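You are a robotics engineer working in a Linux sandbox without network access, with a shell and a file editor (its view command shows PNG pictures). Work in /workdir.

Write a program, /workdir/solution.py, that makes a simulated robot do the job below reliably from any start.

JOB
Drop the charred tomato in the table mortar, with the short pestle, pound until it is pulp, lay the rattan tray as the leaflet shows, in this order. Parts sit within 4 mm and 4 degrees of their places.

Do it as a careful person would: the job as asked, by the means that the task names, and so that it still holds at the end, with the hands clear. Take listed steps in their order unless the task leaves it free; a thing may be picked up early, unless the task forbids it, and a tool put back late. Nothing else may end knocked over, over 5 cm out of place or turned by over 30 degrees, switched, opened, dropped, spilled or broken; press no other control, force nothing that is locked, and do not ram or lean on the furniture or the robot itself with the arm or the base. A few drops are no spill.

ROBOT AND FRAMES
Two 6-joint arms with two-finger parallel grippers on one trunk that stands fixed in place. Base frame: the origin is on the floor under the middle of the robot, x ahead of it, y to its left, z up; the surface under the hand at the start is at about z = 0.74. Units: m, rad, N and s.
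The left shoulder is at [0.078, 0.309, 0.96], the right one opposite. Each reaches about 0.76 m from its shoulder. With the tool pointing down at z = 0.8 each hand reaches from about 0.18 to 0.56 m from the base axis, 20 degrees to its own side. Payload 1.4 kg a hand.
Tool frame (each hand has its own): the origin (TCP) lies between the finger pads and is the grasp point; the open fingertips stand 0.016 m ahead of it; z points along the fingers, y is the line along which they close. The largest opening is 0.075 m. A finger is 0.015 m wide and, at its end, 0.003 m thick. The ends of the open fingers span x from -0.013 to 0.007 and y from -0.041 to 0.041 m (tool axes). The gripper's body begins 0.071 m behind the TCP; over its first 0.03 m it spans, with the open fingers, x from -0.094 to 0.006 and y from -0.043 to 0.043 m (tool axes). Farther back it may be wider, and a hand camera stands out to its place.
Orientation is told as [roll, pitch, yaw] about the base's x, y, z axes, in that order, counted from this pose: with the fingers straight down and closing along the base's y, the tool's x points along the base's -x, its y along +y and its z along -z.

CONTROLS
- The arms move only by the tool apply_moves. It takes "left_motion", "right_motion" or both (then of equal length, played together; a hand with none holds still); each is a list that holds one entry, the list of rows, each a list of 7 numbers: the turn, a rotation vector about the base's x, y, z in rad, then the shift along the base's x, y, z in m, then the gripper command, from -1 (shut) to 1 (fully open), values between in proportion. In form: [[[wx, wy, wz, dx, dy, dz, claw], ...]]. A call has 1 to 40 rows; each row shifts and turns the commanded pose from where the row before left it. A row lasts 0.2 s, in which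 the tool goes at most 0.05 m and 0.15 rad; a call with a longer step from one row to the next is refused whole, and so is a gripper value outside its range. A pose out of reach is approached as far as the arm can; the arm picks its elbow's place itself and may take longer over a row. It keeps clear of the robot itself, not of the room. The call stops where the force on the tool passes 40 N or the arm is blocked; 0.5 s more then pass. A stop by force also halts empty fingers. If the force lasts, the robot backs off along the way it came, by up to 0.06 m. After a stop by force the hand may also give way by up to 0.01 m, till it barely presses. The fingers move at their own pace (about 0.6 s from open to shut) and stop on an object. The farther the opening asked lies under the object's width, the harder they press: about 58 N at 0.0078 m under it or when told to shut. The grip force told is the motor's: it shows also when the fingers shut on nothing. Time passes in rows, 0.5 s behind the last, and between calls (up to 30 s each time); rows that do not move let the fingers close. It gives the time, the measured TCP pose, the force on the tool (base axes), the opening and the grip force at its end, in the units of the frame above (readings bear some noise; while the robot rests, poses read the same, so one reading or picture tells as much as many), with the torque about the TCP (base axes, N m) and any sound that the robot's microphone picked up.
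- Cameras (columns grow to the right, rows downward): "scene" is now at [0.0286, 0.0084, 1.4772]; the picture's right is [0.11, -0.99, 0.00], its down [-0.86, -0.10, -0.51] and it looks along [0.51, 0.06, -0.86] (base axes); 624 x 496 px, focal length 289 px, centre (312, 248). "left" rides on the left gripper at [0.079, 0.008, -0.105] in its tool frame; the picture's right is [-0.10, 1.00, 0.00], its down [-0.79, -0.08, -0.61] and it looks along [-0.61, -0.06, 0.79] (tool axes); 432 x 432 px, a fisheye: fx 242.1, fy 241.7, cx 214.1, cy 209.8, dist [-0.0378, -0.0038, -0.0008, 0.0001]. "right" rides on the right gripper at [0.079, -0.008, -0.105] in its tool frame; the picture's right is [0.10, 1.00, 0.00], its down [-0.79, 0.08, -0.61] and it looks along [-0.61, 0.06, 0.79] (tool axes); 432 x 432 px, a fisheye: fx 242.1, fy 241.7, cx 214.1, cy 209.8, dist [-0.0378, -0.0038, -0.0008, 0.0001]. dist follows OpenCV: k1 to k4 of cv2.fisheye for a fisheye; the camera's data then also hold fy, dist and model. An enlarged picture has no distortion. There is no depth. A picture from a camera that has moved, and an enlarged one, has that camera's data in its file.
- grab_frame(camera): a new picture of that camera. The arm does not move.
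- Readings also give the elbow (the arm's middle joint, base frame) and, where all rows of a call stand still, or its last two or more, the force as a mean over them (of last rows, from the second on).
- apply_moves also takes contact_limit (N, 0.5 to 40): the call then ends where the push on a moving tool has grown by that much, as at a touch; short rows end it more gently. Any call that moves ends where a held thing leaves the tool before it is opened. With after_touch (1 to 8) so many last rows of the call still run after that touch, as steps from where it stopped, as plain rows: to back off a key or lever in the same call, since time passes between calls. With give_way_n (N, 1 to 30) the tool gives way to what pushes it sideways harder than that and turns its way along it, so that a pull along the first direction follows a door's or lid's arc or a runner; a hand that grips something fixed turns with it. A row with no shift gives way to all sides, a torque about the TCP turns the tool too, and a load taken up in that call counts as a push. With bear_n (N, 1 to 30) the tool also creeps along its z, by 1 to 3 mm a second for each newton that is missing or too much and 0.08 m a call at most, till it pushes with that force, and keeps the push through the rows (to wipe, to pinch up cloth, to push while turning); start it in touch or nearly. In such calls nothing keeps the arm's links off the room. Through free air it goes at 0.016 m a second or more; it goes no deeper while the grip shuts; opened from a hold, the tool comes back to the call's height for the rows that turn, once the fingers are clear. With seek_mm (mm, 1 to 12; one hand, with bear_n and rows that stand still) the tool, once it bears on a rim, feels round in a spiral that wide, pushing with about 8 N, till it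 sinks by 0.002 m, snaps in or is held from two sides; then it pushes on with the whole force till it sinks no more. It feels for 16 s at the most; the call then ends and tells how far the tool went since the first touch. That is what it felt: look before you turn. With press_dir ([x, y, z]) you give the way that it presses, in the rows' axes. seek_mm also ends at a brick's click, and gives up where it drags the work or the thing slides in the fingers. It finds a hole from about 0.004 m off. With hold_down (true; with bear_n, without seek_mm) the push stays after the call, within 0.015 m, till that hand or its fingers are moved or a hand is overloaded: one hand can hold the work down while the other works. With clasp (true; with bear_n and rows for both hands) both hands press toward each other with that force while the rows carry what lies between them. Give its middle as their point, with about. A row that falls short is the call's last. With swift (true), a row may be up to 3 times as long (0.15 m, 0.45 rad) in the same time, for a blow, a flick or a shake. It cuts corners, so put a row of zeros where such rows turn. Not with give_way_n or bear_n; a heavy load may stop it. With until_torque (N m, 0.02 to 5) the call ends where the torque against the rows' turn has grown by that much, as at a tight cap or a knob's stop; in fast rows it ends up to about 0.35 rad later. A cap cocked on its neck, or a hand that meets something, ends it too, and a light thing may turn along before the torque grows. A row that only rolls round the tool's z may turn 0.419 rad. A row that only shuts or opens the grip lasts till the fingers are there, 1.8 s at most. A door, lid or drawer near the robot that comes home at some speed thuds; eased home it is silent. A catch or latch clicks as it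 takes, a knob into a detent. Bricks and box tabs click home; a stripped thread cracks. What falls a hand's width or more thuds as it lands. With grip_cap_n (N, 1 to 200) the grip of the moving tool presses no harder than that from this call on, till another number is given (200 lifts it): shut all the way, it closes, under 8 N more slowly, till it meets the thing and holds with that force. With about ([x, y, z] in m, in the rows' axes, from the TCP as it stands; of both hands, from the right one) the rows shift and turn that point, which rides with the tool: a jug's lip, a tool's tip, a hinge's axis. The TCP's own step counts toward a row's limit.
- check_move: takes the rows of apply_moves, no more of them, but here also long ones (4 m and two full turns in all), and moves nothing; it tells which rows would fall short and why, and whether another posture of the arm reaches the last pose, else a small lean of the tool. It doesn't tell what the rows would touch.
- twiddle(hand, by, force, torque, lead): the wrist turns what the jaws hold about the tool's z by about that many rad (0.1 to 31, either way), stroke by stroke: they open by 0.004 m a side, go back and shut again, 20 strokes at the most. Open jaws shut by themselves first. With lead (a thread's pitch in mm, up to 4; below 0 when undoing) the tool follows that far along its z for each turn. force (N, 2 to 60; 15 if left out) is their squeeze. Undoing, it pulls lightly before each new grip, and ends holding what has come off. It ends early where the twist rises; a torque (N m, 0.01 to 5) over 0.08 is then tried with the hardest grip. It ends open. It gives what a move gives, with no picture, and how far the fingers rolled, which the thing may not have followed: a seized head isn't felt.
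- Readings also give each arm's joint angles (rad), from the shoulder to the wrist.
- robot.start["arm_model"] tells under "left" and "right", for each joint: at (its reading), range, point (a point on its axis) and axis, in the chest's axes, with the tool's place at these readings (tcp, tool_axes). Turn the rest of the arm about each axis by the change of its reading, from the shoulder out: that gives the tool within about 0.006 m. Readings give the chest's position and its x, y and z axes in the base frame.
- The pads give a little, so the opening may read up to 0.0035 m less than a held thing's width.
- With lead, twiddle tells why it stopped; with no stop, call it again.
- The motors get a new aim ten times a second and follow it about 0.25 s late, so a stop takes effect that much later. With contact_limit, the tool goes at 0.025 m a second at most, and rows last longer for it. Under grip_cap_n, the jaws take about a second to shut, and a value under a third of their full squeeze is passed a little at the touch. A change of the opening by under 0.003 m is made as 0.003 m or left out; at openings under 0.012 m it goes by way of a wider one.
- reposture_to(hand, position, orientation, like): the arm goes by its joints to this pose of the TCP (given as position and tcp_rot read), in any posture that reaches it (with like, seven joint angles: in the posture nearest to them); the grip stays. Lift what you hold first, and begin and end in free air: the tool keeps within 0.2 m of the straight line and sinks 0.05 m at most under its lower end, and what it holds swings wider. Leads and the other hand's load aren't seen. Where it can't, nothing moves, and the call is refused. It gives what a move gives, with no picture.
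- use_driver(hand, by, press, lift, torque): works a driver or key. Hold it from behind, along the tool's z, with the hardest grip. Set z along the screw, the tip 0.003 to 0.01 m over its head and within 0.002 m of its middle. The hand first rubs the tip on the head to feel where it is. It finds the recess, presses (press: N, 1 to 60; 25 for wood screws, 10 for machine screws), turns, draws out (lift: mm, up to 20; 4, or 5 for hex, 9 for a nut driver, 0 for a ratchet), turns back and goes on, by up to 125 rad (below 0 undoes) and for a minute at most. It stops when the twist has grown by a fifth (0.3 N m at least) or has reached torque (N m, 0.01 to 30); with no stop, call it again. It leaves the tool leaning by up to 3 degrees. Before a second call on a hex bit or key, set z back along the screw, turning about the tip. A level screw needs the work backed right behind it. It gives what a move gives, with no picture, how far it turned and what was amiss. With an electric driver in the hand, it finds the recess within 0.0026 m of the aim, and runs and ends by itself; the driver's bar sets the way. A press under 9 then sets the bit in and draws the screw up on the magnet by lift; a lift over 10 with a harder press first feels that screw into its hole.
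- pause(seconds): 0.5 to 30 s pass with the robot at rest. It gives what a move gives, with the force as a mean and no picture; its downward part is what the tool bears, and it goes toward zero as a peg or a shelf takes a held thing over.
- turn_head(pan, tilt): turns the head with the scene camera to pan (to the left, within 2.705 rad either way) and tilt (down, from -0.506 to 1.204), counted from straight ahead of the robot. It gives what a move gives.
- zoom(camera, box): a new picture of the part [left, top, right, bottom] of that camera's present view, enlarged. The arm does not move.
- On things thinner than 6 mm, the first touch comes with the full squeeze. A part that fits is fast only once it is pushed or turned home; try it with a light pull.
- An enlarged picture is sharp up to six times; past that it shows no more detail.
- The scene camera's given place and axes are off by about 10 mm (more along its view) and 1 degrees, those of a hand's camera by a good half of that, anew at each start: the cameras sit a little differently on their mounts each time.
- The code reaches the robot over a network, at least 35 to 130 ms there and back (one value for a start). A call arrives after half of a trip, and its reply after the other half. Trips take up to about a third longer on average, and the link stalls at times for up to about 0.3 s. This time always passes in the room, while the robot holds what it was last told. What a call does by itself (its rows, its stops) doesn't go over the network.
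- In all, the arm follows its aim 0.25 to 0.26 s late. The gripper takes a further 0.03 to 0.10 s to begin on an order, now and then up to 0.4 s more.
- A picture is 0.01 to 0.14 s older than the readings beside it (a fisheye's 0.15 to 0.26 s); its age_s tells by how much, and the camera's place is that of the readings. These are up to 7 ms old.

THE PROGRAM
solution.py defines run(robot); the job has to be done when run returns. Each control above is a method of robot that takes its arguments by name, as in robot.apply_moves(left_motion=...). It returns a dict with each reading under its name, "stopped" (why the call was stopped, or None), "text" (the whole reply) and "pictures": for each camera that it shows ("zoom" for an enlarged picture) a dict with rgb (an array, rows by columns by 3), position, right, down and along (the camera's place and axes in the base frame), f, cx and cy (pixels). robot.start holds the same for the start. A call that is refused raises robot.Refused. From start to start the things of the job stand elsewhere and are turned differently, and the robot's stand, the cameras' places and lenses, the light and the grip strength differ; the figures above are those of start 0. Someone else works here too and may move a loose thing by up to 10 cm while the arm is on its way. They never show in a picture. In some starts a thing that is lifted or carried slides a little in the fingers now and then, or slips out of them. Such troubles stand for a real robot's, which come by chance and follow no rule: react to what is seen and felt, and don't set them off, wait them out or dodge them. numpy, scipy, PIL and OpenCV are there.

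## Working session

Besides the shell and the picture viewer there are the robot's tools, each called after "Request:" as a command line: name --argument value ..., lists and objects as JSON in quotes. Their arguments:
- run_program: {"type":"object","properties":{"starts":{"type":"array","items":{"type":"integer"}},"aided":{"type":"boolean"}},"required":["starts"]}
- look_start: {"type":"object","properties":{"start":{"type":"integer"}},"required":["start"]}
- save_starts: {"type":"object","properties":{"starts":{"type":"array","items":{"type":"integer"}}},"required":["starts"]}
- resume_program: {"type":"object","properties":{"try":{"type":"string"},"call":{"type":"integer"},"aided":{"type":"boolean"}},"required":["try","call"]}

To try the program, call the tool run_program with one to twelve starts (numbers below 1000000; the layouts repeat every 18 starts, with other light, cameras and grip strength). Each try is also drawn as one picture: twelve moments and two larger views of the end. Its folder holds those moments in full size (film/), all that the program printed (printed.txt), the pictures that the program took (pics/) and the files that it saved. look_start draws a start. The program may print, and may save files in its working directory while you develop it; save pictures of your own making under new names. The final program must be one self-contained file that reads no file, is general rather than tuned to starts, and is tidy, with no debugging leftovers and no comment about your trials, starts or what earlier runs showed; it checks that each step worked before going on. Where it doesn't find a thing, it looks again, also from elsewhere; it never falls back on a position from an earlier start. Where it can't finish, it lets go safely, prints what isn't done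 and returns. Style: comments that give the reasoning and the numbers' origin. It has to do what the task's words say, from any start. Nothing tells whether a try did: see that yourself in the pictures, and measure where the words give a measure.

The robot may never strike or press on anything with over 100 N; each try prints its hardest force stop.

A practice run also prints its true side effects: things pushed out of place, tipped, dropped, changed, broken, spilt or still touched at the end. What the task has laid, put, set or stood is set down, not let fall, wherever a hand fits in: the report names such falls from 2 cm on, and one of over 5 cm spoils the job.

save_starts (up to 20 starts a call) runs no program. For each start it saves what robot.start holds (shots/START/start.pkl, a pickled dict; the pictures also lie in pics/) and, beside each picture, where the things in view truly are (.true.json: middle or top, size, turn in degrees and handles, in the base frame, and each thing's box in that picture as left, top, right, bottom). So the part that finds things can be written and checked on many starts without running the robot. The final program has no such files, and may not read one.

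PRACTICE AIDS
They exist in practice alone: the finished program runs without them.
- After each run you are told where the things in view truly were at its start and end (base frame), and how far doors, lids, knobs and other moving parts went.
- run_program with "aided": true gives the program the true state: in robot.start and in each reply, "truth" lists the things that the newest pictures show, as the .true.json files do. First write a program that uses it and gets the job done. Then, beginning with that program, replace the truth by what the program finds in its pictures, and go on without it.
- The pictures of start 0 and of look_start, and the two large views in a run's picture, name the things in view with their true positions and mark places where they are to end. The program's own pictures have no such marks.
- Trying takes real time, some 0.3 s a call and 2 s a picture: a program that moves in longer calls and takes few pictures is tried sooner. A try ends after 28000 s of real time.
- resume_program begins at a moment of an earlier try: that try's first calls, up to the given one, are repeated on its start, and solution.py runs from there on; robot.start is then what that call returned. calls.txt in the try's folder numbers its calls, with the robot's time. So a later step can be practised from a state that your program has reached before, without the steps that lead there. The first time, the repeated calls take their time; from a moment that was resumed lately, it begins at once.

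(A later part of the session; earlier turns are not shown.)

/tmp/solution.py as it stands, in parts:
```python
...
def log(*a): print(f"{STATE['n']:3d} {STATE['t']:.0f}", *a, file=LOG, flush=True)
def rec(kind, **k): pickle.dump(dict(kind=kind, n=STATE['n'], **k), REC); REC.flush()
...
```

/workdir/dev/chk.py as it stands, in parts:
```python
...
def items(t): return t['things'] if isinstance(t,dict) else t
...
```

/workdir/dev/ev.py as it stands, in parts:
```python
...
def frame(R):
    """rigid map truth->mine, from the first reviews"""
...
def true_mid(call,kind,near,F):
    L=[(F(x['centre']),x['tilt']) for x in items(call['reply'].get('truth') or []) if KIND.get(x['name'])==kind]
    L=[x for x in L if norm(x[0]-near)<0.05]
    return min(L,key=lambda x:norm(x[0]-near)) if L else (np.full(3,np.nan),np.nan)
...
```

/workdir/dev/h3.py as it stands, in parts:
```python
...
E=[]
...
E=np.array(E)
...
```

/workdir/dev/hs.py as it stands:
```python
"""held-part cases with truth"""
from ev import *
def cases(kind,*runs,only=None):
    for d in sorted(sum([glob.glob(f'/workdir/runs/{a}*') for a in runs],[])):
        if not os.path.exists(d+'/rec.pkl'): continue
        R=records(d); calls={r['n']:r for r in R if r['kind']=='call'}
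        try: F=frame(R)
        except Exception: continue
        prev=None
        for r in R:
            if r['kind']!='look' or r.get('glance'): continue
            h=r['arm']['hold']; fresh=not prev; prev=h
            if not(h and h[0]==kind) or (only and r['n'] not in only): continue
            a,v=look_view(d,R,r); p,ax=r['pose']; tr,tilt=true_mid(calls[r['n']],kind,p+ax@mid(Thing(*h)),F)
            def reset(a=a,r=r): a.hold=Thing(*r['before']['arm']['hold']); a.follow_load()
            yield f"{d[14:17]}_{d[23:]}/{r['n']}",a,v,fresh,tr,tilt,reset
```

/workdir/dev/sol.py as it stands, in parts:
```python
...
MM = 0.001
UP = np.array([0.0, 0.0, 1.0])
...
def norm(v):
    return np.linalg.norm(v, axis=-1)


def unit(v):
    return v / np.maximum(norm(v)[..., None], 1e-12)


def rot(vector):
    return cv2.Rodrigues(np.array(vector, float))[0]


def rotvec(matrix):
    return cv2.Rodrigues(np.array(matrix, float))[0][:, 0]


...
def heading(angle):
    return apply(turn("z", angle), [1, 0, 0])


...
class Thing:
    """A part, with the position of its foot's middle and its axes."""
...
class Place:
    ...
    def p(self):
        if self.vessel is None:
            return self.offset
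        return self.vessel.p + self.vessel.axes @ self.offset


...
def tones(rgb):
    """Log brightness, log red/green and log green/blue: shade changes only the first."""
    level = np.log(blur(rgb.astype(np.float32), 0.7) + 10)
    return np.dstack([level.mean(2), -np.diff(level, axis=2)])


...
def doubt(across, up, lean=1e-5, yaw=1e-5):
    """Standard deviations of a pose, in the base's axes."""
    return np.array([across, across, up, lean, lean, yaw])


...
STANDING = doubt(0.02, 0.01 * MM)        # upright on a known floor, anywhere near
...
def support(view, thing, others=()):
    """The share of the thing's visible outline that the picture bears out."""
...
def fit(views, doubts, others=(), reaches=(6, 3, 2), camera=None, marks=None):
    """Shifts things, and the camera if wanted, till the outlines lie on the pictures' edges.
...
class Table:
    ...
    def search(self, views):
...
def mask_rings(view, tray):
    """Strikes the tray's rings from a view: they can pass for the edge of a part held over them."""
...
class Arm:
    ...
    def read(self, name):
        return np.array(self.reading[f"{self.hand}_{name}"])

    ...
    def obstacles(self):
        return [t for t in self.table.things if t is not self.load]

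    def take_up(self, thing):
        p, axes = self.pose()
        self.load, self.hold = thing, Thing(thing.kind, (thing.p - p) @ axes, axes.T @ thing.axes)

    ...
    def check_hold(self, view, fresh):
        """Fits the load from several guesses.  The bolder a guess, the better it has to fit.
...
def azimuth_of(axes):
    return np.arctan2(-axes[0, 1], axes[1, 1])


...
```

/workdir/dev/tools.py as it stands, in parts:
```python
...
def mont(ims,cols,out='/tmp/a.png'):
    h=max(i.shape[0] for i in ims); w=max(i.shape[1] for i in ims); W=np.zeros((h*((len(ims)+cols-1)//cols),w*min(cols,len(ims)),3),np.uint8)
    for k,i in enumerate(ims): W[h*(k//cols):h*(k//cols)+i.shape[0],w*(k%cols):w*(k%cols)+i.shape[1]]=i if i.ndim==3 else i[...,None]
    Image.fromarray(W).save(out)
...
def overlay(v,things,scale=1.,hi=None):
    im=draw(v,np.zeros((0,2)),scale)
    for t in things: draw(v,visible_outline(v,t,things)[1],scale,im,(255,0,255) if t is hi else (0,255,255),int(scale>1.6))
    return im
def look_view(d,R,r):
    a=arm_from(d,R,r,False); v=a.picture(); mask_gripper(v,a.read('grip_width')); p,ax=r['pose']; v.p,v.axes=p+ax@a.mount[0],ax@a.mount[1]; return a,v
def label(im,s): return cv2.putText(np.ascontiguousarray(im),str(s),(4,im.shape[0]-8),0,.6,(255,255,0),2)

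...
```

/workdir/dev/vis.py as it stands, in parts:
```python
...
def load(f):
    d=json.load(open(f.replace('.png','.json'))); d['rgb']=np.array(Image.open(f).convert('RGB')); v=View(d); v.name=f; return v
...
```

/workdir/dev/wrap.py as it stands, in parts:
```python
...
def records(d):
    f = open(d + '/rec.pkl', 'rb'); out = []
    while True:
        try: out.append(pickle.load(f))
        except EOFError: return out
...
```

```bash
cd /workdir/dev; cat > m12.py <<'E'
from ev import *
import re
vec=lambda l:np.array(re.search(r'\[(.*?)\]',l)[1].split(),float)
rows=[]; ims=[]
for d in sorted(sum([glob.glob(f'/workdir/runs/{a}*') for a in sys.argv[1:]],[])):
    R=records(d); calls={r['n']:r for r in R if r['kind']=='call'}; L=open(d+'/log.txt').read().split('\n'); F=frame(R)
    i=next(i for i,l in enumerate(L) if 'DONE mortar' in l); l=L[i]
    back=lambda w:next(x for x in L[i::-1] if w in x); place=vec(back(' PUT'))/1e3; n=int(l.split()[0])
    fin=np.nanmean([true_mid(calls[k],'mortar',place+0.04*UP,F)[0] for k in range(n-3,n+1)],0)-place
    row=[fin[:2]*1e3,vec(l)[:2]]
    for r in [r for r in R if r['kind']=='look' and r['n']<n][-2:]:
        a,v=look_view(d,R,r); mask_rings(v,a.table.tray); t=Thing('mortar',np.r_[a.load.p[:2],place[2]]); t.held_at=r['pose'][0]
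        fit([v],{t:STANDING},a.obstacles(),(10,6,3,2))
        tr=true_mid(calls[r['n']],'mortar',place+0.04*UP,F)
        row+=[(tr[0]-place)[:2]*1e3,(t.p-place)[:2]*1e3]; s=support(v,t,a.obstacles())
    ims.append(label(overlay(v,[t],1.0),d[14:]))
    print(d[14:],a.hand[0],*[f'{w}({x:.1f},{y:.1f})' for w,(x,y) in zip(('true','scene','t1','hand1','t2','hand2'),row)],'%.2f'%s,tr[1]); rows.append(row)
A=np.array(rows); E=A[:,[1,3,5]]-A[:,:1]; print(E.mean(0),E.std(0))
mont(ims,4)
E
OMP_NUM_THREADS=1 python m12.py 027; KEEP=1 OMP_NUM_THREADS=1 python m4.py 027;  KEEP=1 OMP_NUM_THREADS=1 python t24.py mortar 027
```

```text
027_start102 r true(0.6,0.2) scene(0.3,0.3) t1(0.6,1.2) hand1(1.0,0.5) t2(0.6,0.2) hand2(-0.3,-0.1) 0.74 0
027_start110 r true(-0.3,-0.0) scene(-1.3,-1.0) t1(-0.3,-0.0) hand1(-1.2,-1.5) t2(-0.3,-0.0) hand2(-1.6,-1.5) 0.82 0
027_start114 l true(-2.9,2.5) scene(-3.0,1.4) t1(-1.9,0.5) hand1(-2.2,3.8) t2(-2.9,2.5) hand2(-2.9,1.9) 0.75 0
027_start116 r true(-1.1,1.0) scene(-1.5,-0.0) t1(-1.1,1.0) hand1(-1.2,-0.9) t2(-1.1,1.0) hand2(-1.7,-0.7) 0.80 0
027_start117 r true(3.9,-0.5) scene(3.1,-1.1) t1(2.9,-0.5) hand1(0.8,-2.6) t2(3.9,-0.5) hand2(2.5,-1.4) 0.72 0
027_start118 r true(2.9,1.5) scene(1.9,0.6) t1(1.9,1.5) hand1(0.1,0.1) t2(2.9,1.5) hand2(1.7,0.3) 0.75 0
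027_start50 l true(0.6,-0.1) scene(0.5,-0.5) t1(0.6,-0.1) hand1(-0.7,0.6) t2(0.6,-0.1) hand2(0.6,-0.1) 0.68 0
027_start51 l true(1.2,0.5) scene(0.4,-0.2) t1(0.2,-0.5) hand1(-2.1,1.3) t2(1.2,0.5) hand2(0.6,0.5) 0.69 0
[[-0.56 -0.7 ]
 [-1.3  -0.48]
 [-0.73 -0.77]] [[0.35 0.35]
 [1.47 1.29]
 [0.51 0.59]]
027_start102 r (0.6,0.2) (-1.5,-0.9) (1.5,-2.0) (0.4,-0.4) (0.6,1.2) (0.6,0.2) (0.6,0.2) (0.6,0.2) 0 [-0.4 -0.5 -2. ]
027_start110 r (-0.3,-0.0) (1.1,1.9) (-0.5,1.3) (-0.3,1.0) (-0.3,-0.0) (-0.3,-0.0) (-0.3,-0.0) (-0.3,-0.0) 0 [-0.1  0.5  1.1]
027_start114 l (-2.9,2.5) (-0.1,0.5) (-1.3,1.7) (-1.1,2.0) (-0.9,0.5) (-2.9,2.5) (-2.9,2.5) (-2.9,2.5) 4 [-0.7 -0.2 -1.1]
027_start116 r (-1.1,1.0) (-0.4,-0.2) (-0.6,0.3) (-0.5,-0.0) (-0.1,2.0) (-1.1,1.0) (-1.1,1.0) (-1.1,1.0) 0 [-0.6  1.3 -0. ]
027_start117 r (3.9,-0.5) (-0.1,1.2) (1.3,0.6) (0.8,0.7) (2.9,-0.5) (3.9,-0.5) (3.9,-0.5) (3.9,-0.5) 1 [-0.9  0.7  1.9]
027_start118 r (2.9,1.5) (0.6,1.4) (0.1,2.4) (-0.3,2.2) (1.9,1.5) (2.9,1.5) (2.9,1.5) (2.9,1.5) 1 [-0.7 -0.6 -2.7]
027_start50 l (0.6,-0.1) (-2.5,1.4) (0.6,1.7) (0.7,1.1) (2.6,-1.1) (0.6,-0.1) (0.6,-0.1) (0.6,-0.1) 1 [ 0.1 -0.7  2.4]
027_start51 l (1.2,0.5) (3.4,-2.7) (0.8,-2.1) (0.6,-1.9) (0.2,-0.5) (1.2,0.5) (1.2,0.5) (1.2,0.5) 2 [-0.5  0.3 -0.9]
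err look/settle/step1/lower | true lower/relax/open/end
[[ 0.61  0.07  0.23  0.04  0.86  0.61  0.61  0.61]
 [-0.08  0.52  0.18  0.27  0.67 -0.08 -0.08 -0.08]]
[[1.99 1.66 0.93 0.64 1.3  1.99 1.99 1.99]
 [1.11 1.39 1.65 1.35 0.88 1.11 1.11 1.11]]
[[-0.54  0.17 -0.19  0.82 -0.25  0.    0.  ]
 [ 0.6  -0.35  0.1   0.4  -0.75  0.    0.  ]]
[[2.44 1.98 0.45 0.97 1.2  0.   0.  ]
 [1.67 0.7  0.62 1.48 0.66 0.   0.  ]]
027_start102 r -1 az6 T0 e0.3 hold(-1.6,0.7) low(0.9,1.2) rel(2.2,-0.8) true(0.7,-0.2) seen(0.3,-0.3)
027_start110 r -1 az19 T0 e0.2 hold(0.3,-0.8) low(-1.5,0.0) rel(-0.6,0.9) true(-0.3,-0.0) seen(-1.6,0.5)
027_start114 l 1 az-21 T0 e0.2 hold(-2.8,1.6) low(0.5,-1.0) rel(-0.7,-0.3) true(-3.6,1.3) seen(-3.3,0.2)
027_start116 r -1 az44 T0 e0.6 hold(-1.4,-0.7) low(1.3,-0.3) rel(1.7,-0.7) true(-0.1,-1.5) seen(-1.1,-1.0)
027_start117 r -1 az9 T0 e0.4 hold(2.5,-0.2) low(0.6,0.2) rel(1.5,1.0) true(3.7,1.1) seen(2.9,1.6)
027_start118 r 1 az58 T0 e0.3 hold(2.6,-1.5) low(0.3,-0.3) rel(0.3,-0.3) true(2.8,-1.6) seen(1.5,-1.3)
027_start50 l 1 az-24 T0 e1.0 hold(-2.8,0.3) low(2.4,0.4) rel(4.1,-0.1) true(0.6,0.2) seen(0.7,-0.2)
027_start51 l 1 az-27 T0 e0.2 hold(2.5,0.5) low(-1.8,0.1) rel(-1.6,0.3) true(0.9,0.9) seen(0.4,0.0)
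8 mean [-0.08 -0.01  0.33  0.04  0.85  0.01  0.58  0.01 -0.01 -0.07  0.56  0.7 ] 
std [2.25 0.92 1.31 0.59 1.74 0.65 2.04 1.03 1.8  0.84 0.35 0.35]
true radius sorted top [0.26 0.59 0.68 1.27 1.49 3.24 3.79 3.88] seen [0.42 0.45 0.71 1.5  1.64 1.99 3.29 3.31]
```

View /tmp/a.png

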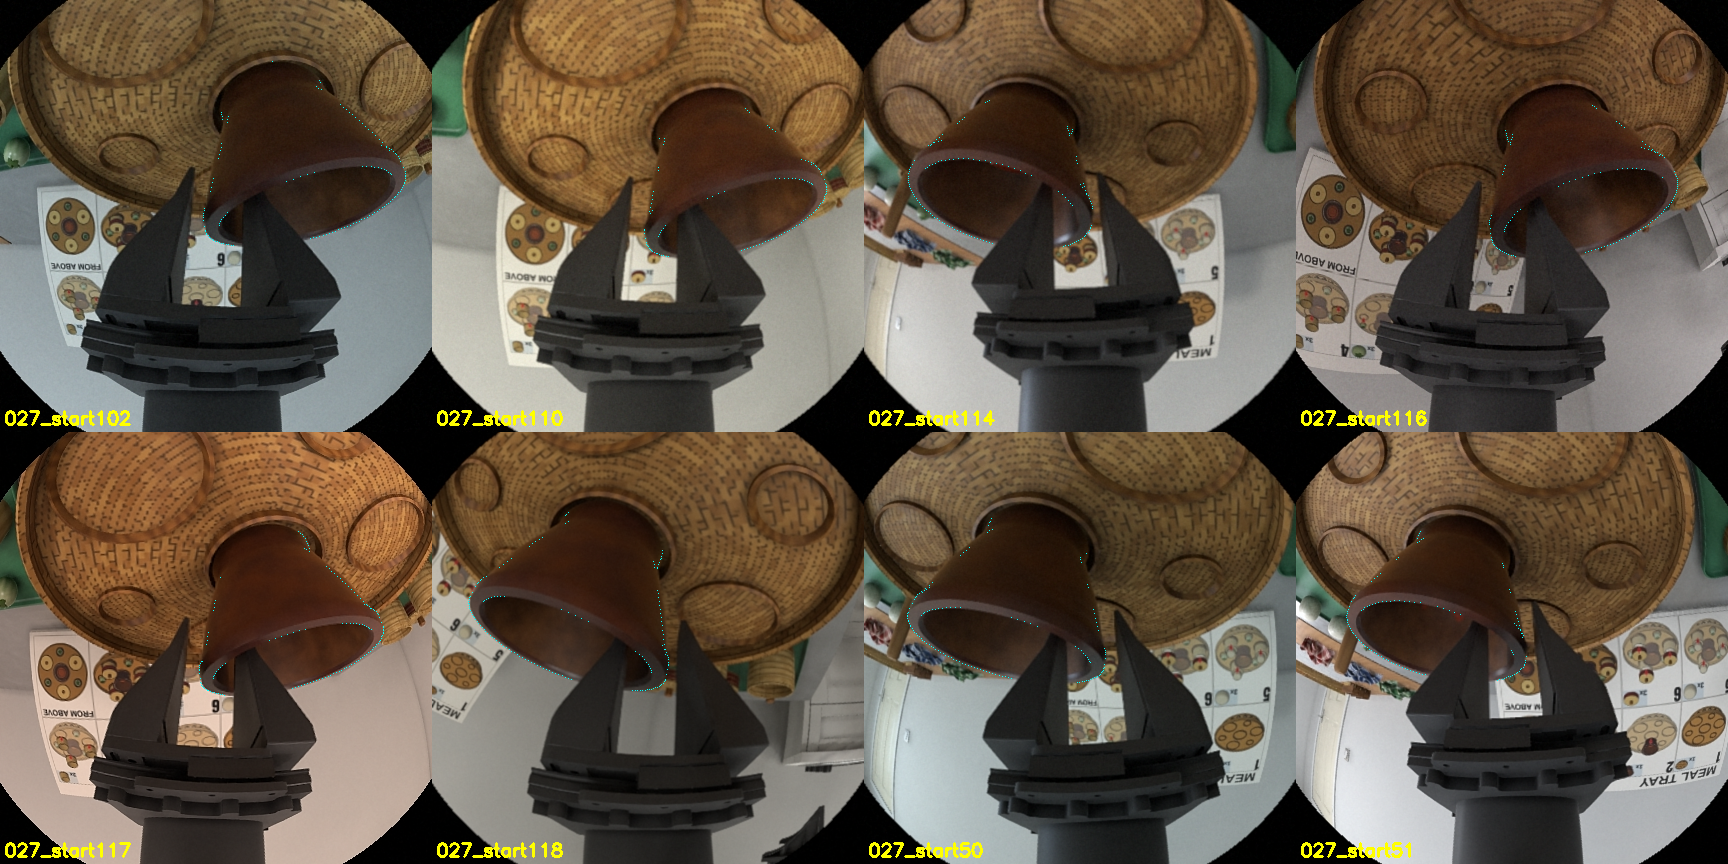

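```bash
cd /workdir/dev; cat m1.py m10.py; cat > m13.py <<'E'
from ev import *
import re
vec=lambda l:np.array(re.search(r'\[(.*?)\]',l)[1].split(),float)
rows=[]
for d in sorted(sum([glob.glob(f'/workdir/runs/{a}*') for a in sys.argv[1:]],[])):
    if not os.path.exists(d+'/rec.pkl'): continue
    R=records(d); L=open(d+'/log.txt').read().split('\n')
    for i,l in enumerate(L):
        if 'DONE mortar' not in l: continue
        n=int(l.split()[0]); j=next(k for k in range(i,-1,-1) if 'PICK' in L[k]); n0=int(L[j].split()[0])
        looks=[r for r in R if r['kind']=='look' and n0<r['n']<n and r['arm']['hold']]
        h0=looks[0]['before']['arm']['hold']; h=looks[-1]['arm']['hold']; p,ax=looks[-1]['pose']
        w=np.degrees(rotvec(h[2]@h0[2].T)); up=h0[2][:,2]; tg=unit(np.cross([0,1,0],up)); rad=np.cross(up,tg); sg=np.sign(h0[1]@rad)
        dp=(h[1]-h0[1])*1e3
        T=heading(azimuth_of(ax)); low=vec(next(x for x in L[i::-1] if '  lower' in x)); s=np.cross(UP,T)*-sg
        row=[w@tg*sg,w@rad,w@up*sg,dp@tg*np.sign((ax@tg)@T),dp@rad*-sg,low@T,vec(l)@T,low@s,vec(l)@s]; rows.append(row); print(d[14:],L[j].split()[-1],np.round(row,1))
A=np.array(rows); print(np.median(A,0),A.std(0)); ok=abs(A[:,3])<6; print(np.corrcoef(np.c_[A,A[:,6]-A[:,5],A[:,8]-A[:,7]][ok].T)[[6,8,9,10]])
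E
OMP_NUM_THREADS=1 python m13.py 019 020 021 022 023 024 026 027; ls /workdir/runs | cut -c1-3 | uniq -c | tail -12
```

```text
"""cache held cases: m1.py kind runs"""
from hs import *
out=[]; kind=sys.argv[1]
for name,a,v,fresh,tr,tilt,reset in cases(kind,*sys.argv[2:]):
    j=0 if fresh else j+1
    if j>2 and not name.startswith('024') or j>4: continue
    reset(); mask_rings(v,a.table.tray); v.rgb=v.rgb.astype(np.uint8); v.tones=a.cast
    out.append(dict(name=name,v=v,fresh=fresh,tr=tr,tilt=tilt,hold=(a.hold.p,a.hold.axes),pose=a.pose(),others=[(t.kind,t.p,t.axes) for t in a.obstacles()],hand=a.hand,w=a.read('grip_width')))
pickle.dump(out,open(f'/tmp/{kind}.pkl','wb')); print(len(out))
"""sequential check_hold on cached cases with a simulated slide before look 1: m10.py kind slides"""
from hs import *
kind=sys.argv[1]; C=pickle.load(open(f'/tmp/{kind}.pkl','rb')); sol.mask_rings=lambda *a:None
C=[c for c in C if c['name'][:3] in os.environ.get('RUNS',c['name'])]
class A(Arm):
    def __init__(s,c): s.c=c; s.table=s; s.tray=None
    def obstacles(s): return [Thing(*o) for o in s.c['others']]
    def pose(s): return s.c['pose']
for c in C: v=c['v']; v.tones=tones(v.rgb)-v.tones; v.rgb=v.rgb.astype(np.float32)
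for sl in map(float,sys.argv[2:]):
    E=[]; t0=time.time()
    for c in C:
        p,ax=c['pose']; j=0 if c['fresh'] else j+1
        if not j: h=c['hold']
        a=A(c); a.load=t=Thing(kind,p+ax@h[0]+(j==1)*sl*MM*way_out(ax),ax@h[1]); a.check_hold(c['v'],c['fresh']); h=a.hold.p,a.hold.axes
        e=(c['tr']-mid(t))*1e3; E.append((j,norm(e[:2]),abs(e[2]),abs(np.degrees(t.lean)-c['tilt'])))
        if j==2 and norm(e)>6.5: print('  ',c['name'],e.round(0))
    B=np.array(E); B=B[B[:,0]==2]; print(kind,sl,len(B),*[np.nanpercentile(B[:,i],[50,90,100]).round(1) for i in (1,2,3)],'%.1fs'%((time.time()-t0)/len(C)),flush=True)
019_start101 27 [ 6.5  0.4 -3.6  3.  -6.2 -0.3 -1.2  0.8 -0.1]
019_start102 31 [ 6.4  0.5  1.  -1.5 -6.3 -0.4  0.8 -0.3 -2.2]
019_start106 29 [ 6.  -1.9 -1.2  3.2 -6.4  0.2 -2.4 -0.8 -1.4]
019_start107 27 [ 6.3 -1.2 -3.   4.1 -6.8  0.2  0.3 -1.  -3.1]
021_start101 27 [ 6.4  2.1 -3.8  1.4 -7.1  0.   0.5  0.3  1.1]
021_start102 31 [ 6.6  0.6  1.  -1.8 -6.5 -0.2  1.2  0.3 -3.2]
021_start45 29 [ 5.7 -0.8 -2.8  3.8 -6.9 -0.  -0.2  0.2  0.7]
021_start47 27 [ 5.6  1.4 -3.9  2.3 -5.4  0.5  0.4  0.2  0.7]
021_start48 34 [ 6.8  0.2  2.8 -2.7 -7.2 -0.5  0.  -0.9 -0.6]
021_start50 31 [ 5.4  0.7  0.5 -1.4 -4.5  0.   2.6 -0.1 -2.4]
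021_start54 31 [ 6.6  0.2 -2.4  2.4 -9.   2.1  1.9 -1.2  0.4]
021_start56 29 [  7.9  -2.5  -4.7   7.5 -10.2  -0.9  -1.9  -0.7  -2. ]
022_start46 31 [ 6.1  0.9  0.1 -1.2 -5.1 -0.2  2.3 -0.4  0.4]
022_start49 34 [ 6.8 -0.3 -0.3  0.6 -7.4  0.3  0.4  0.1  1.5]
022_start51 29 [  8.8  -4.9  -1.6   7.5 -11.1  -0.7  -3.4   0.2   0.9]
022_start52 27 [ 7.3 -0.4 -2.   2.  -6.7  0.3  2.8 -0.2 -1.9]
022_start53 27 [ 6.4 -0.9 -4.4  5.1 -8.1 -0.1 -0.3 -0.1 -0.4]
022_start55 29 [ 6.3 -0.1 -1.7  1.9 -6.6 -0.2 -0.9 -0.1 -1.9]
022_start65 27 [ 6.   1.9 -4.4  2.4 -7.2  0.7  0.6  0.1  1. ]
022_start66 31 [ 6.6 -0.4 -1.1  1.6 -7.2 -0.1 -0.5 -0.8 -3.6]
022_start68 34 [ 7.2  0.2  0.4 -0.5 -8.7  0.5  0.1 -0.3 -0.9]
022_start72 31 [ 6.5 -2.4 -4.7  7.4 -8.1  1.   1.2 -0.6  1.6]
022_start83 27 [ 6.3  1.4 -4.6  2.7 -6.4  0.7 -1.6  0.4  1.3]
022_start84 31 [ 6.7  0.5 -0.8  0.3 -7.9  1.   0.5 -0.2 -1.8]
023_start1001 27 [ 6.5  0.  -3.9  3.8 -7.9 -0.3 -0.4  0.   2. ]
023_start1002 31 [ 6.6  0.2  0.2 -0.4 -5.6  0.   1.4 -0.3 -2.2]
023_start57 27 [ 7.   1.5 -1.2 -0.6 -6.2 -1.1  2.1 -0.2 -2.6]
023_start58 29 [ 5.4  0.5 -1.4  0.8 -6.4 -0.2 -0.4  0.1 -0.1]
023_start59 29 [ 7.   0.4 -0.  -0.5 -7.8 -0.3  0.9 -0.  -3. ]
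023_start61 29 [ 7.5  1.   0.5 -1.6 -7.  -0.3  2.7 -0.2 -2.1]
023_start62 27 [ 7.2 -0.6 -3.1  3.9 -8.6 -0.9 -1.5 -0.3 -1.2]
023_start64 31 [ 6.3  0.  -1.3  1.4 -6.5 -0.  -0.7 -0.1  1.1]
023_start74 31 [ 5.5  0.7 -0.1 -1.  -4.7  1.2  2.6 -0.7 -1.6]
023_start78 31 [ 7.6 -0.1 -0.9  1.1 -9.1 -0.   0.4  0.1 -0.2]
023_start86 34 [ 5.   0.1 -1.4  1.2 -5.1  0.5  1.3 -0.3  1.3]
023_start90 31 [ 6.2  0.7 -2.1  1.2 -5.6  0.1  2.  -0.3 -0.1]
024_start102 34 [ 6.5 -0.2  0.6 -0.2 -7.7  0.3 -1.1  0.3  3.3]
024_start102 29 [ 6.7  1.1 -0.6 -0.8 -5.4 -0.1  3.2 -0.  -1.2]
024_start102 29 [ 6.8  2.6  1.6 -4.4 -6.3  0.2  3.1 -0.7 -2. ]
024_start102 29 [ 6.4  3.2  0.5 -4.1 -6.   0.5  2.3 -0.7 -1.8]
024_start50 31 [ 5.8  0.3 -0.3 -0.2 -7.3 -1.2 -1.3  0.3 -0.3]
024_start50 29 [ 9.5  1.9  0.  -2.1 -9.7  0.6  3.5 -0.9  0.5]
024_start50 29 [ 7.6  1.8 -1.  -1.1 -9.  -0.2  2.   1.7  1.2]
024_start51 29 [ 5.6  0.8 -2.5  1.3 -6.8  0.   0.4  0.   0.8]
024_start51 27 [ 5.7  0.2 -3.6  3.1 -6.4 -0.2 -0.8  0.1  0.2]
024_start52 27 [ 6.7 -0.8 -3.7  4.2 -7.2  1.3  0.9 -0.4 -0.7]
024_start52 29 [ 5.7  0.9 -2.9  1.6 -6.9 -0.2 -0.3 -0.2 -0.7]
024_start56 29 [ 7.5  0.4 -1.1  0.5 -8.3 -0.5  1.2 -0.2 -1.5]
024_start56 29 [ 5.6  1.  -0.6 -0.6 -6.  -1.1  0.9 -0.2 -1.1]
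024_start57 27 [ 6.9 -0.  -3.8  3.5 -8.1 -0.4 -0.6 -0.8 -0.9]
024_start57 27 [ 5.7  1.5 -5.2  3.  -6.1  0.1  0.2  0.6  0.4]
024_start61 29 [ 7.3 -0.6 -3.3  3.6 -7.7  0.8  0.5 -0.3 -0.9]
024_start61 29 [ 5.9  1.2 -5.3  3.7 -7.3 -0.3 -1.5  0.1 -0.2]
024_start66 31 [ 6.8 -0.2 -0.6  0.6 -8.6 -0.4 -0.1  1.5  1.5]
024_start66 29 [ 6.4  0.9 -3.   1.7 -6.9  0.5  2.4 -0.3 -1.2]
024_start74 31 [ 5.3 -0.6 -1.2  1.6 -6.   0.3  0.4  0.  -0.5]
024_start74 29 [ 5.6  5.2  3.6 -8.8 -8.3 -1.   2.3  0.5 -3.1]
024_start74 29 [ 6.   1.2 -1.  -0.4 -7.   0.5 -1.2 -0.7 -1.8]
027_start102 31 [ 7.1  1.3  0.7 -1.8 -8.7  0.9  0.3  1.2 -0.3]
027_start110 29 [ 7.4  0.3 -2.7  2.2 -9.6 -1.5 -1.6  0.   0.5]
027_start114 31 [  8.9  -4.3  -0.2   5.2 -10.3   0.5  -3.3  -1.    0.2]
027_start116 27 [ 5.9  0.  -1.8  1.6 -6.3  1.3 -1.1 -0.3 -1. ]
027_start117 29 [ 6.3  0.3 -0.4  0.1 -7.9  0.6  2.9  0.2  1.6]
027_start118 31 [ 6.3  0.5 -0.  -0.6 -5.2  0.3  1.5 -0.3 -1.3]
027_start50 31 [ 5.8 -0.1 -0.8  0.9 -6.8  2.4  0.7  0.4 -0.2]
027_start51 29 [ 8.5  0.2 -2.1  1.3 -8.2 -1.8  0.4  0.1  0. ]
[ 6.45  0.3  -1.21  1.27 -7.02  0.01  0.44 -0.16 -0.45] [0.88 1.46 1.93 2.76 1.38 0.74 1.56 0.54 1.46]
[[ 0.07  0.52  0.35 -0.59  0.3   0.17  1.   -0.09 -0.22  0.88 -0.21]
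 [-0.04  0.   -0.29  0.25 -0.26  0.08 -0.22  0.43  1.   -0.25  0.92]
 [ 0.15  0.52  0.34 -0.59  0.25 -0.31  0.88 -0.01 -0.25  1.   -0.28]
 [ 0.   -0.09 -0.26  0.28 -0.25  0.17 -0.21  0.05  0.92 -0.28  1.  ]]
      8 016
      1 017
     10 018
      4 019
      1 020
      8 021
     12 022
     12 023
     10 024
      1 025
      9 026
      8 027
```

```bash
cd /workdir/dev; cat > m14.py <<'E'
"""cache mortar carries with the foot's hold as the final position tells it"""
from hs import *
import re
vec=lambda l:np.array(re.search(r'\[(.*?)\]',l)[1].split(),float)
out=[]
for d in sorted(sum([glob.glob(f'/workdir/runs/{a}*') for a in sys.argv[2:]],[])):
    if not os.path.exists(d+'/rec.pkl'): continue
    R=records(d); L=open(d+'/log.txt').read().split('\n')
    i=next((i for i,l in enumerate(L) if 'DONE mortar' in l),None)
    if i is None: continue
    l=L[i]; n=int(l.split()[0]); j=next(k for k in range(i,-1,-1) if 'PICK' in L[k]); n0=int(L[j].split()[0])
    looks=[r for r in R if r['kind']=='look' and n0<r['n']<n and r['arm']['hold'] and not r.get('glance')]
    h=looks[-1]['arm']['hold']; p,ax=looks[-1]['pose']; low=vec(next(x for x in L[i::-1] if '  lower' in x))
    C=dict(name=d[14:],h0=looks[0]['before']['arm']['hold'][1:],true=h[1]+((vec(l)-low)*[1,1,0]*MM)@ax,looks=[],lowers=sum('  lower' in x for x in L[j:i]))
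    for r in looks:
        a,v=look_view(d,R,r); mask_rings(v,a.table.tray); v.rgb=v.rgb.astype(np.uint8); v.tones=a.cast
        C['looks'].append(dict(v=v,pose=r['pose'],others=[(t.kind,t.p,t.axes) for t in a.obstacles()]))
    out.append(C); print(C['name'],C['lowers'],len(looks),end='; ')
pickle.dump(out,open(sys.argv[1],'wb'))
E
(OMP_NUM_THREADS=1 python m14.py /tmp/ma.pkl 019 021 022 & OMP_NUM_THREADS=1 python m14.py /tmp/mb.pkl 023 024 027; wait); grep -n "def mask_rings" -A16 src/*.py | cut -d- -f3-; grep -n '"mortar"' -A8 src/20_shapes.py | head -40
```

```text
019_start101 1 3; 019_start102 1 3; 019_start106 1 3; 019_start107 1 3; 021_start101 1 3; 021_start102 1 3; 021_start45 1 3; 021_start47 1 3; 021_start48 1 3; 021_start50 1 3; 021_start54 1 3; 021_start56 1 3; 022_start46 1 3; 022_start49 1 3; 022_start51 1 3; 022_start52 1 3; 022_start53 1 3; 022_start55 1 3; 022_start65 1 3; 022_start66 1 3; 022_start68 1 3; 022_start72 1 3; 022_start83 1 3; 022_start84 1 3; 023_start1001 1 3; 023_start1002 1 3; 023_start57 1 3; 023_start58 1 3; 023_start59 1 3; 023_start61 1 3; 023_start62 1 3; 023_start64 1 3; 023_start74 1 3; 023_start78 1 3; 023_start86 1 3; 023_start90 1 3; 024_start102 1 3; 024_start50 1 3; 024_start51 1 3; 024_start52 1 3; 024_start56 1 3; 024_start57 1 3; 024_start61 1 3; 024_start66 1 3; 024_start74 1 3; 027_start102 1 3; 027_start110 1 3; 027_start114 1 3; 027_start116 1 3; 027_start117 1 3; 027_start118 1 3; 027_start50 1 3; 027_start51 1 3; src/60_gripper.py:57:def mask_rings(view, tray):
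    """Strikes the tray's rings from a view: they can pass for the edge of a part held over them."""
    circle = heading(np.linspace(0, 2 * np.pi, 60))
    for ring in tray.solids()[1:]:
        for radius, height in ring.shape.profile[1:-1]:
            pixels = view.project(ring.p + radius * circle + height * UP)
            cv2.polylines(view.open, [np.round(pixels).astype(np.int32)], True, 0, 5)


def find_mount(views, opening):
    """Where the camera sits on the tool, from the dark fingers' edges in its pictures.

    The views are posed at the nominal mount.  Their mean blurs away what is behind the fingers.
    """
    view = views[0]
    light = blur(np.mean([v.rgb.max(2) for v in views], 0), 0.6)
    along = np.r_[np.linspace(0.05, 0.95, 14), 1.5, 2.4, 2.5, 2.6, 3.5, np.linspace(4.05, 4.95, 14)]
99:    "mortar": Shape([(0, 0), (36.9, 0), (36.5, 10), (34, 14), (53.5, 75), (55.2, 77),
100-                     (55.2, 83), (48.5, 83), (31, 26.4), (20, 19), (0, 17)]),
101-    "pestle": Shape([(0, 0), (12, 3), (16.2, 12), (16.2, 30), (12.7, 71), (11, 135),
102-                     (8.3, 140), (0, 140)]),
103-    "cup": Shape([(0, 0), (26, 0), (25, 40.5), (20.3, 40.5), (20.3, 0.1), (0, 0.1)]),
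104-    "basket": Shape([(0, 0), (37.2, 0), (38, 12), (37.5, 68), (34.4, 68), (34.6, 13),
105-                     (0, 13)], creases=(2, 5)),
106-    "lid": Shape([(0, 28), (40, 28), (40, 0), (42.7, 0), (42.7, 28.2), (42.9, 31), (7.9, 32.2),
107-                  (9.4, 48), (6.3, 52), (0, 52)], creases=(4, 6)),
--
119:    "mortar": ((0.2, 0.0), (1.0, 0.55)),
120-    "pestle": ((0.22, 0.28), (0.42, 0.56)),
121-    "cup": ((0.03, 0.28), (0.28, 0.56)),
122-    "basket": ((0.08, 0.28), (0.27, 0.62)),
123-    "lid": ((0.08, 0.03), (0.7, 0.56)),
124-    "rice ball": ((-0.12, -0.02), (0.13, 0.24)),
125-    "aubergine": ((-0.38, 0.14), (-0.02, 0.75)),
126-    "tomato": ((0.62, 0.05), (1.6, 0.65)),
127-    "mat": ((-0.75, 0.13), (-0.34, 0.38)),
--
133:SEATS = {"tomato": ("mortar", 18 * MM), "pestle": ("cup", 0.0), "mortar": ("tray", TRAY_FLOOR),
134-         "aubergine": ("tray", TRAY_FLOOR), "basket": ("tray", TRAY_FLOOR),
135-         "rice ball": ("basket", 12 * MM), "lid": ("basket", 41.5 * MM)}
136-# The middles of the cane rings on the tray's floor, as measured in its picture.
137:RINGS = {"mortar": np.zeros((1, 3)), "basket": 0.113 * heading(np.radians([0, 120, 240])),
138-         "aubergine": 0.118 * heading(np.radians([60, 180, 300]))}
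139-
140-
141-class Thing:
142-    """A part, with the position of its foot's middle and its axes."""
143-
144-    def __init__(self, kind, p, axes=np.eye(3)):
145-        self.kind, self.shape = kind, SHAPES[kind]
```

```bash
cd /workdir/dev; cat > m15.py <<'E'
from hs import *
import inspect,textwrap
C=pickle.load(open('/tmp/ma.pkl','rb'))+pickle.load(open('/tmp/mb.pkl','rb')); sol.mask_rings=lambda *a:None
for c in C:
    for l in c['looks']: v=l['v']; v.tones=tones(v.rgb)-v.tones; v.rgb=v.rgb.astype(np.float32)
class A(Arm):
    def __init__(s,c): s.c=c; s.table=s; s.tray=None
    def obstacles(s): return [Thing(*o) for o in s.c['others']]
    def pose(s): return s.c['pose']
def simple(across,up,lean,sag,about_x,nlooks):
    def f(a,v,j):
        p,ax=a.pose(); t=a.load
        if j==0:
            hinge=unit(np.cross(UP,t.p-p)); x=ax[:,0]*np.sign(ax[:,0]@hinge); w=sag*((1-about_x)*hinge+about_x*x/(x@hinge))
            t.p,t.axes=p+rot(w)@(t.p-p),rot(w)@t.axes
        t.held_at=p
        if j<nlooks: fit([v],{t:doubt(across*MM,up*MM,lean,lean)},a.obstacles(),(10,6,3,2) if j==0 else (4,3,2))
        a.take_up(t)
    return f
def evaluate(name,f):
    E=[]
    for c in C:
        h=c['h0']
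        for j,l in enumerate(c['looks']):
            p,ax=l['pose']; a=A(l); a.load=Thing('mortar',p+ax@h[0],ax@h[1]); f(a,l['v'],j); h=a.hold.p,a.hold.axes
        e=ax@(c['true']-h[0])*1e3; T=heading(azimuth_of(ax)); s=unit(-(ax@h[0])*[1,1,0]); E.append((e@T,e@s))
    E=np.array(E); print(name,'mean',E.mean(0),'std',E.std(0),'r',np.percentile(norm(E),[50,75,90,100]),flush=True); return E
if __name__=='__main__':
    for s in sys.argv[1:]:
        evaluate(s,(lambda a,v,j:a.check_hold(v,j==0)) if s=='now' else simple(*eval(s)))
E
export OMP_NUM_THREADS=1; (python m15.py now 0.7,3,0.1,0.113,0,1 0.7,3,0.1,0.113,0,3 > /tmp/o1 & python m15.py 0.7,3,0.1,0.113,0,0 0.7,3,0.1,0.113,0.5,0 0.7,3,0.1,0.113,1,0 0.7,3,0.02,0.113,0.5,1 0.7,3,0.01,0.113,0.5,1 0.7,3,0.005,0.113,0.5,1 0.7,0.7,0.01,0.113,0.5,1 0.7,0.7,0.1,0.113,0.5,1 0.7,3,0.01,0.113,0.5,3 0.7,3,0.005,0.113,0.5,3 0.3,0.3,0.1,0.113,0.5,1 > /tmp/o2; wait); cat /tmp/o1 /tmp/o2
```

```text
now mean [-0.08 -0.08] std [1.3  1.49] r [1.55 2.18 2.74 6.51]
0.7,3,0.1,0.113,0,1 mean [  0.15 -11.02] std [5.99 6.11] r [10.63 18.66 21.45 23.61]
0.7,3,0.1,0.113,0,3 mean [ 1.4  -8.36] std [7.8  6.76] r [11.19 18.23 19.76 23.46]
0.7,3,0.1,0.113,0,0 mean [  1.34 -16.57] std [2.09 1.89] r [16.52 18.41 18.86 21.69]
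0.7,3,0.1,0.113,0.5,0 mean [  1.06 -16.56] std [2.09 1.89] r [16.48 18.37 18.86 21.66]
0.7,3,0.1,0.113,1,0 mean [  0.78 -16.54] std [2.09 1.9 ] r [16.43 18.33 18.86 21.64]
0.7,3,0.02,0.113,0.5,1 mean [  0.41 -12.7 ] std [3.54 5.08] r [13.2  17.43 19.84 23.27]
0.7,3,0.01,0.113,0.5,1 mean [  0.16 -15.24] std [1.81 3.39] r [15.26 18.17 19.87 22.57]
0.7,3,0.005,0.113,0.5,1 mean [  0.44 -16.21] std [1.72 2.46] r [16.09 18.31 19.33 21.76]
0.7,0.7,0.01,0.113,0.5,1 mean [ -0.06 -14.61] std [1.9  3.61] r [14.67 17.65 19.5  21.92]
0.7,0.7,0.1,0.113,0.5,1 mean [  0.4 -11.5] std [5.32 6.4 ] r [12.17 19.32 21.   23.91]
0.7,3,0.01,0.113,0.5,3 mean [ -0.57 -14.78] std [2.16 4.38] r [15.27 18.82 20.21 22.65]
0.7,3,0.005,0.113,0.5,3 mean [  0.01 -16.42] std [1.82 2.88] r [16.31 19.04 20.13 22.64]
0.3,0.3,0.1,0.113,0.5,1 mean [  1.69 -12.75] std [4.95 6.6 ] r [14.28 19.85 22.34 24.45]
```

```bash
cd /workdir/dev; sed -i 's/w=sag\*/w=-sag*/' m15.py; export OMP_NUM_THREADS=1; (python m15.py 0.7,3,0.1,0.12,0,1 0.7,3,0.1,0.12,0,3 0.7,3,0.1,0.12,0,0 0.7,3,0.1,0.12,1,0 0.7,3,0.02,0.12,0.5,1 0.7,3,0.01,0.12,0.5,1 0.7,3,0.02,0.12,0.5,3 1.5,3,0.01,0.12,0.5,1 > /tmp/o1 & python m15.py 0.7,3,0.005,0.12,0.5,1 0.7,0.7,0.01,0.12,0.5,1 0.7,0.7,0.1,0.12,0.5,1 0.7,3,0.01,0.12,0.5,3 0.7,3,0.005,0.12,0.5,3 0.3,0.3,0.1,0.12,0.5,1 1.5,3,0.005,0.12,0.5,1 1.5,3,0.005,0.12,0.5,3 > /tmp/o2; wait); cat /tmp/o1 /tmp/o2
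```

```text
0.7,3,0.1,0.12,0,1 mean [-0.09 -0.23] std [1.37 1.24] r [0.99 1.85 2.69 6.08]
0.7,3,0.1,0.12,0,3 mean [ 1.15 -0.77] std [1.09 1.27] r [1.66 2.31 3.16 5.35]
0.7,3,0.1,0.12,0,0 mean [2.31 0.02] std [1.92 1.78] r [2.92 3.88 4.95 8.12]
0.7,3,0.1,0.12,1,0 mean [3.35 0.03] std [1.87 1.77] r [3.69 4.96 5.89 9.43]
0.7,3,0.02,0.12,0.5,1 mean [ 0.09 -0.23] std [1.3  1.34] r [1.23 1.89 2.73 6.27]
0.7,3,0.01,0.12,0.5,1 mean [ 0.45 -0.41] std [1.37 1.26] r [1.34 1.91 2.75 6.49]
0.7,3,0.02,0.12,0.5,3 mean [ 0.95 -0.64] std [1.08 1.46] r [1.76 2.42 3.29 4.46]
1.5,3,0.01,0.12,0.5,1 mean [-0.09 -0.15] std [1.27 1.29] r [1.11 1.89 2.73 5.87]
0.7,3,0.005,0.12,0.5,1 mean [ 0.78 -0.49] std [1.5  1.32] r [1.46 2.35 3.   6.57]
0.7,0.7,0.01,0.12,0.5,1 mean [ 0.4  -0.38] std [1.37 1.14] r [1.29 1.77 2.56 6.41]
0.7,0.7,0.1,0.12,0.5,1 mean [-0.35 -0.1 ] std [1.27 1.16] r [1.11 1.8  2.41 6.12]
0.7,3,0.01,0.12,0.5,3 mean [ 0.86 -0.81] std [0.99 1.38] r [1.83 2.38 3.05 4.22]
0.7,3,0.005,0.12,0.5,3 mean [ 0.83 -0.91] std [0.98 1.37] r [1.81 2.39 2.98 4.36]
0.3,0.3,0.1,0.12,0.5,1 mean [-0.24 -0.18] std [1.36 1.14] r [1.08 1.75 2.44 6.39]
1.5,3,0.005,0.12,0.5,1 mean [ 0.04 -0.12] std [1.37 1.33] r [1.29 1.9  2.74 5.59]
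1.5,3,0.005,0.12,0.5,3 mean [ 0.95 -1.08] std [0.97 1.3 ] r [1.76 2.61 3.21 4.37]
```

```bash
cd /workdir/dev; sed -n 84,118p src/20_shapes.py; sed -n 141,209p src/20_shapes.py; cat > m16.py <<'E'
from ev import *
import re
vec=lambda l:np.array(re.search(r'\[(.*?)\]',l)[1].split(),float)
rows=[]
for d in sorted(sum([glob.glob(f'/workdir/runs/{a}*') for a in sys.argv[1:]],[])):
    if not os.path.exists(d+'/rec.pkl'): continue
    R=records(d); calls={r['n']:r for r in R if r['kind']=='call'}; L=open(d+'/log.txt').read().split('\n')
    for i,l in enumerate(L):
        if 'DONE mortar' not in l: continue
        n=int(l.split()[0]); T={KIND.get(x['name']):x for k in range(n-3,n+1) for x in items(calls[k]['reply'].get('truth') or [])}
        if 'mortar' in T and 'tray' in T:
            e=(np.array(T['mortar']['centre'])-T['tray']['centre'])[:2]*1e3; s=vec(l)[:2]; rows.append((norm(s),e@unit(s),norm(e),T['mortar']['tilt']))
A=np.array(sorted(rows)); print(A[A[:,0]>2.3].T); B=A[A[:,0]>2.9]; print(len(A),len(B),B.mean(0),B.std(0))
E
OMP_NUM_THREADS=1 python m16.py 01 02
```

```text
def bun(radius, height, squareness):
    """The profile of a superellipsoid."""
    t = np.linspace(-np.pi / 2, np.pi / 2, 15)
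    wide, high = abs(np.cos(t)) ** (2 / squareness), abs(np.sin(t)) ** (2 / squareness)
    return np.column_stack([radius * wide, height / 2 * (1 + np.sign(t) * high)])


def hoop(inner, outer, height):
    return [(0, 0), (outer, 0), (outer, height), (inner, height), (inner, 0.1), (0, 0.1)]


# Profiles as measured from the parts' outlines in enlarged pictures.
SHAPES = {
    "tray": Shape([(0, 0), (80, 0), (80, 60), (167.6, 61), (167.7, 83.3), (164.3, 86),
                   (161.3, 86), (160, 68.5), (0, 68.5)], faint=(6,), step=6 * MM),
    "mortar": Shape([(0, 0), (36.9, 0), (36.5, 10), (34, 14), (53.5, 75), (55.2, 77),
                     (55.2, 83), (48.5, 83), (31, 26.4), (20, 19), (0, 17)]),
    "pestle": Shape([(0, 0), (12, 3), (16.2, 12), (16.2, 30), (12.7, 71), (11, 135),
                     (8.3, 140), (0, 140)]),
    "cup": Shape([(0, 0), (26, 0), (25, 40.5), (20.3, 40.5), (20.3, 0.1), (0, 0.1)]),
    "basket": Shape([(0, 0), (37.2, 0), (38, 12), (37.5, 68), (34.4, 68), (34.6, 13),
                     (0, 13)], creases=(2, 5)),
    "lid": Shape([(0, 28), (40, 28), (40, 0), (42.7, 0), (42.7, 28.2), (42.9, 31), (7.9, 32.2),
                  (9.4, 48), (6.3, 52), (0, 52)], creases=(4, 6)),
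    "rice ball": Shape(bun(26.9, 45, 3)),
    "aubergine": Shape(bun(18.9, 33.8, 2.25)),
    "tomato": Shape(bun(22.3, 32, 2.2)),
    "mortar ring": Shape(hoop(40, 45, 8)),
    "basket ring": Shape(hoop(41, 46, 6.5)),
    "aubergine ring": Shape(hoop(22, 26, 6.5)),
}
# Lowest and highest (log red/green, log green/blue) of each material, the camera's cast taken
# off: what most of its pixels have, widened a little for colour thrown on it by its neighbours.
HUES = {
    "tray": ((0.18, 0.3), (0.42, 0.62)),
class Thing:
    """A part, with the position of its foot's middle and its axes."""

    def __init__(self, kind, p, axes=np.eye(3)):
        self.kind, self.shape = kind, SHAPES[kind]
        self.p, self.axes = np.array(p, float), axes
        self.held_at = None

    @property
    def middle(self):
        return self.p + self.axes[:, 2] * self.shape.height / 2

    @property
    def hinge(self):
        """The point about which it is likeliest to turn: between the fingers if it is held."""
        return self.middle if self.held_at is None else self.held_at

    @property
    def size(self):
        """The radius of a ball round the middle that holds it all."""
        return np.hypot(self.shape.radius, self.shape.height / 2)

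    @property
    def lean(self):
        return np.arccos(np.clip(self.axes[2, 2], -1, 1))

    def copy(self):
        return Thing(self.kind, self.p, self.axes)

    def solids(self):
        """The thing itself, and for the tray its rings as well."""
        rings = RINGS if self.kind == "tray" else {}
        return [self] + [Thing(f"{kind} ring", self.p + self.axes @ (middle + TRAY_FLOOR * UP))
                         for kind in rings for middle in rings[kind]]

    def outline(self, eye):
        points, tangents, normals = self.shape.outline((eye - self.p) @ self.axes)
        return self.p + points @ self.axes.T, tangents @ self.axes.T, normals @ self.axes.T

    def hit(self, eye, rays):
        way = np.full(len(rays), np.inf)
        to_middle = self.middle - eye
        near = to_middle @ to_middle - (rays @ to_middle) ** 2 < self.size ** 2
        if near.any():
            way[near] = self.shape.hit((eye - self.p) @ self.axes, rays[near] @ self.axes)
        return way

    def distance(self, points):
        return self.shape.distance((points - self.p) @ self.axes)


class Place:
    """Where a part's foot belongs: at an offset from the vessel that takes it, or from the base."""

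    def __init__(self, vessel, offset):
        self.vessel, self.offset = vessel, offset

    @property
    def p(self):
        if self.vessel is None:
            return self.offset
        return self.vessel.p + self.vessel.axes @ self.offset


def first_hit(things, eye, rays):
    return np.min([np.full(len(rays), np.inf)]
                  + [solid.hit(eye, rays) for t in things for solid in t.solids()], axis=0)


[[2.3  2.32 2.38 2.42 2.48 2.48 2.51 2.55 2.59 2.63 2.75 2.82 2.82 2.85 2.93 2.97 3.   3.08 3.08 3.1  3.11 3.16 3.26 3.29 3.3  3.3  3.31 3.37 3.41 3.42 3.42 3.45 3.49 3.5  3.53 3.54 3.55 3.58 3.61
  3.62 3.71 3.72 3.83 3.83 7.21]
 [1.39 2.97 1.94 2.73 2.14 3.58 2.23 3.14 3.12 2.97 2.77 2.98 2.24 2.21 3.11 2.83 3.57 3.02 3.6  3.16 2.83 4.12 3.58 4.1  4.   4.   3.56 2.93 3.6  3.16 4.12 3.94 3.15 3.03 3.57 4.12 4.23 4.07 3.99
  4.09 3.99 3.6  4.23 4.1  2.75]
 [1.41 3.   2.   2.83 2.24 3.61 2.24 3.16 3.16 3.   2.83 3.   2.24 2.24 3.16 2.83 3.61 3.16 3.61 3.16 2.83 4.12 3.61 4.12 4.   4.   3.61 3.   3.61 3.16 4.12 4.   3.16 3.16 3.61 4.12 4.24 4.12 4.
  4.12 4.   3.61 4.24 4.12 3.  ]
 [0.   0.   0.   0.   0.   0.   0.   0.   0.   0.   0.   0.   0.   0.   0.   0.   0.   0.   0.   0.   0.   0.   0.   0.   0.   0.   0.   0.   0.   0.   0.   0.   0.   0.   0.   0.   0.   0.   0.
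  0.   0.   0.   0.   0.   7.  ]]
110 31 [3.51 3.62 3.65 0.23] [0.72 0.48 0.46 1.24]
```

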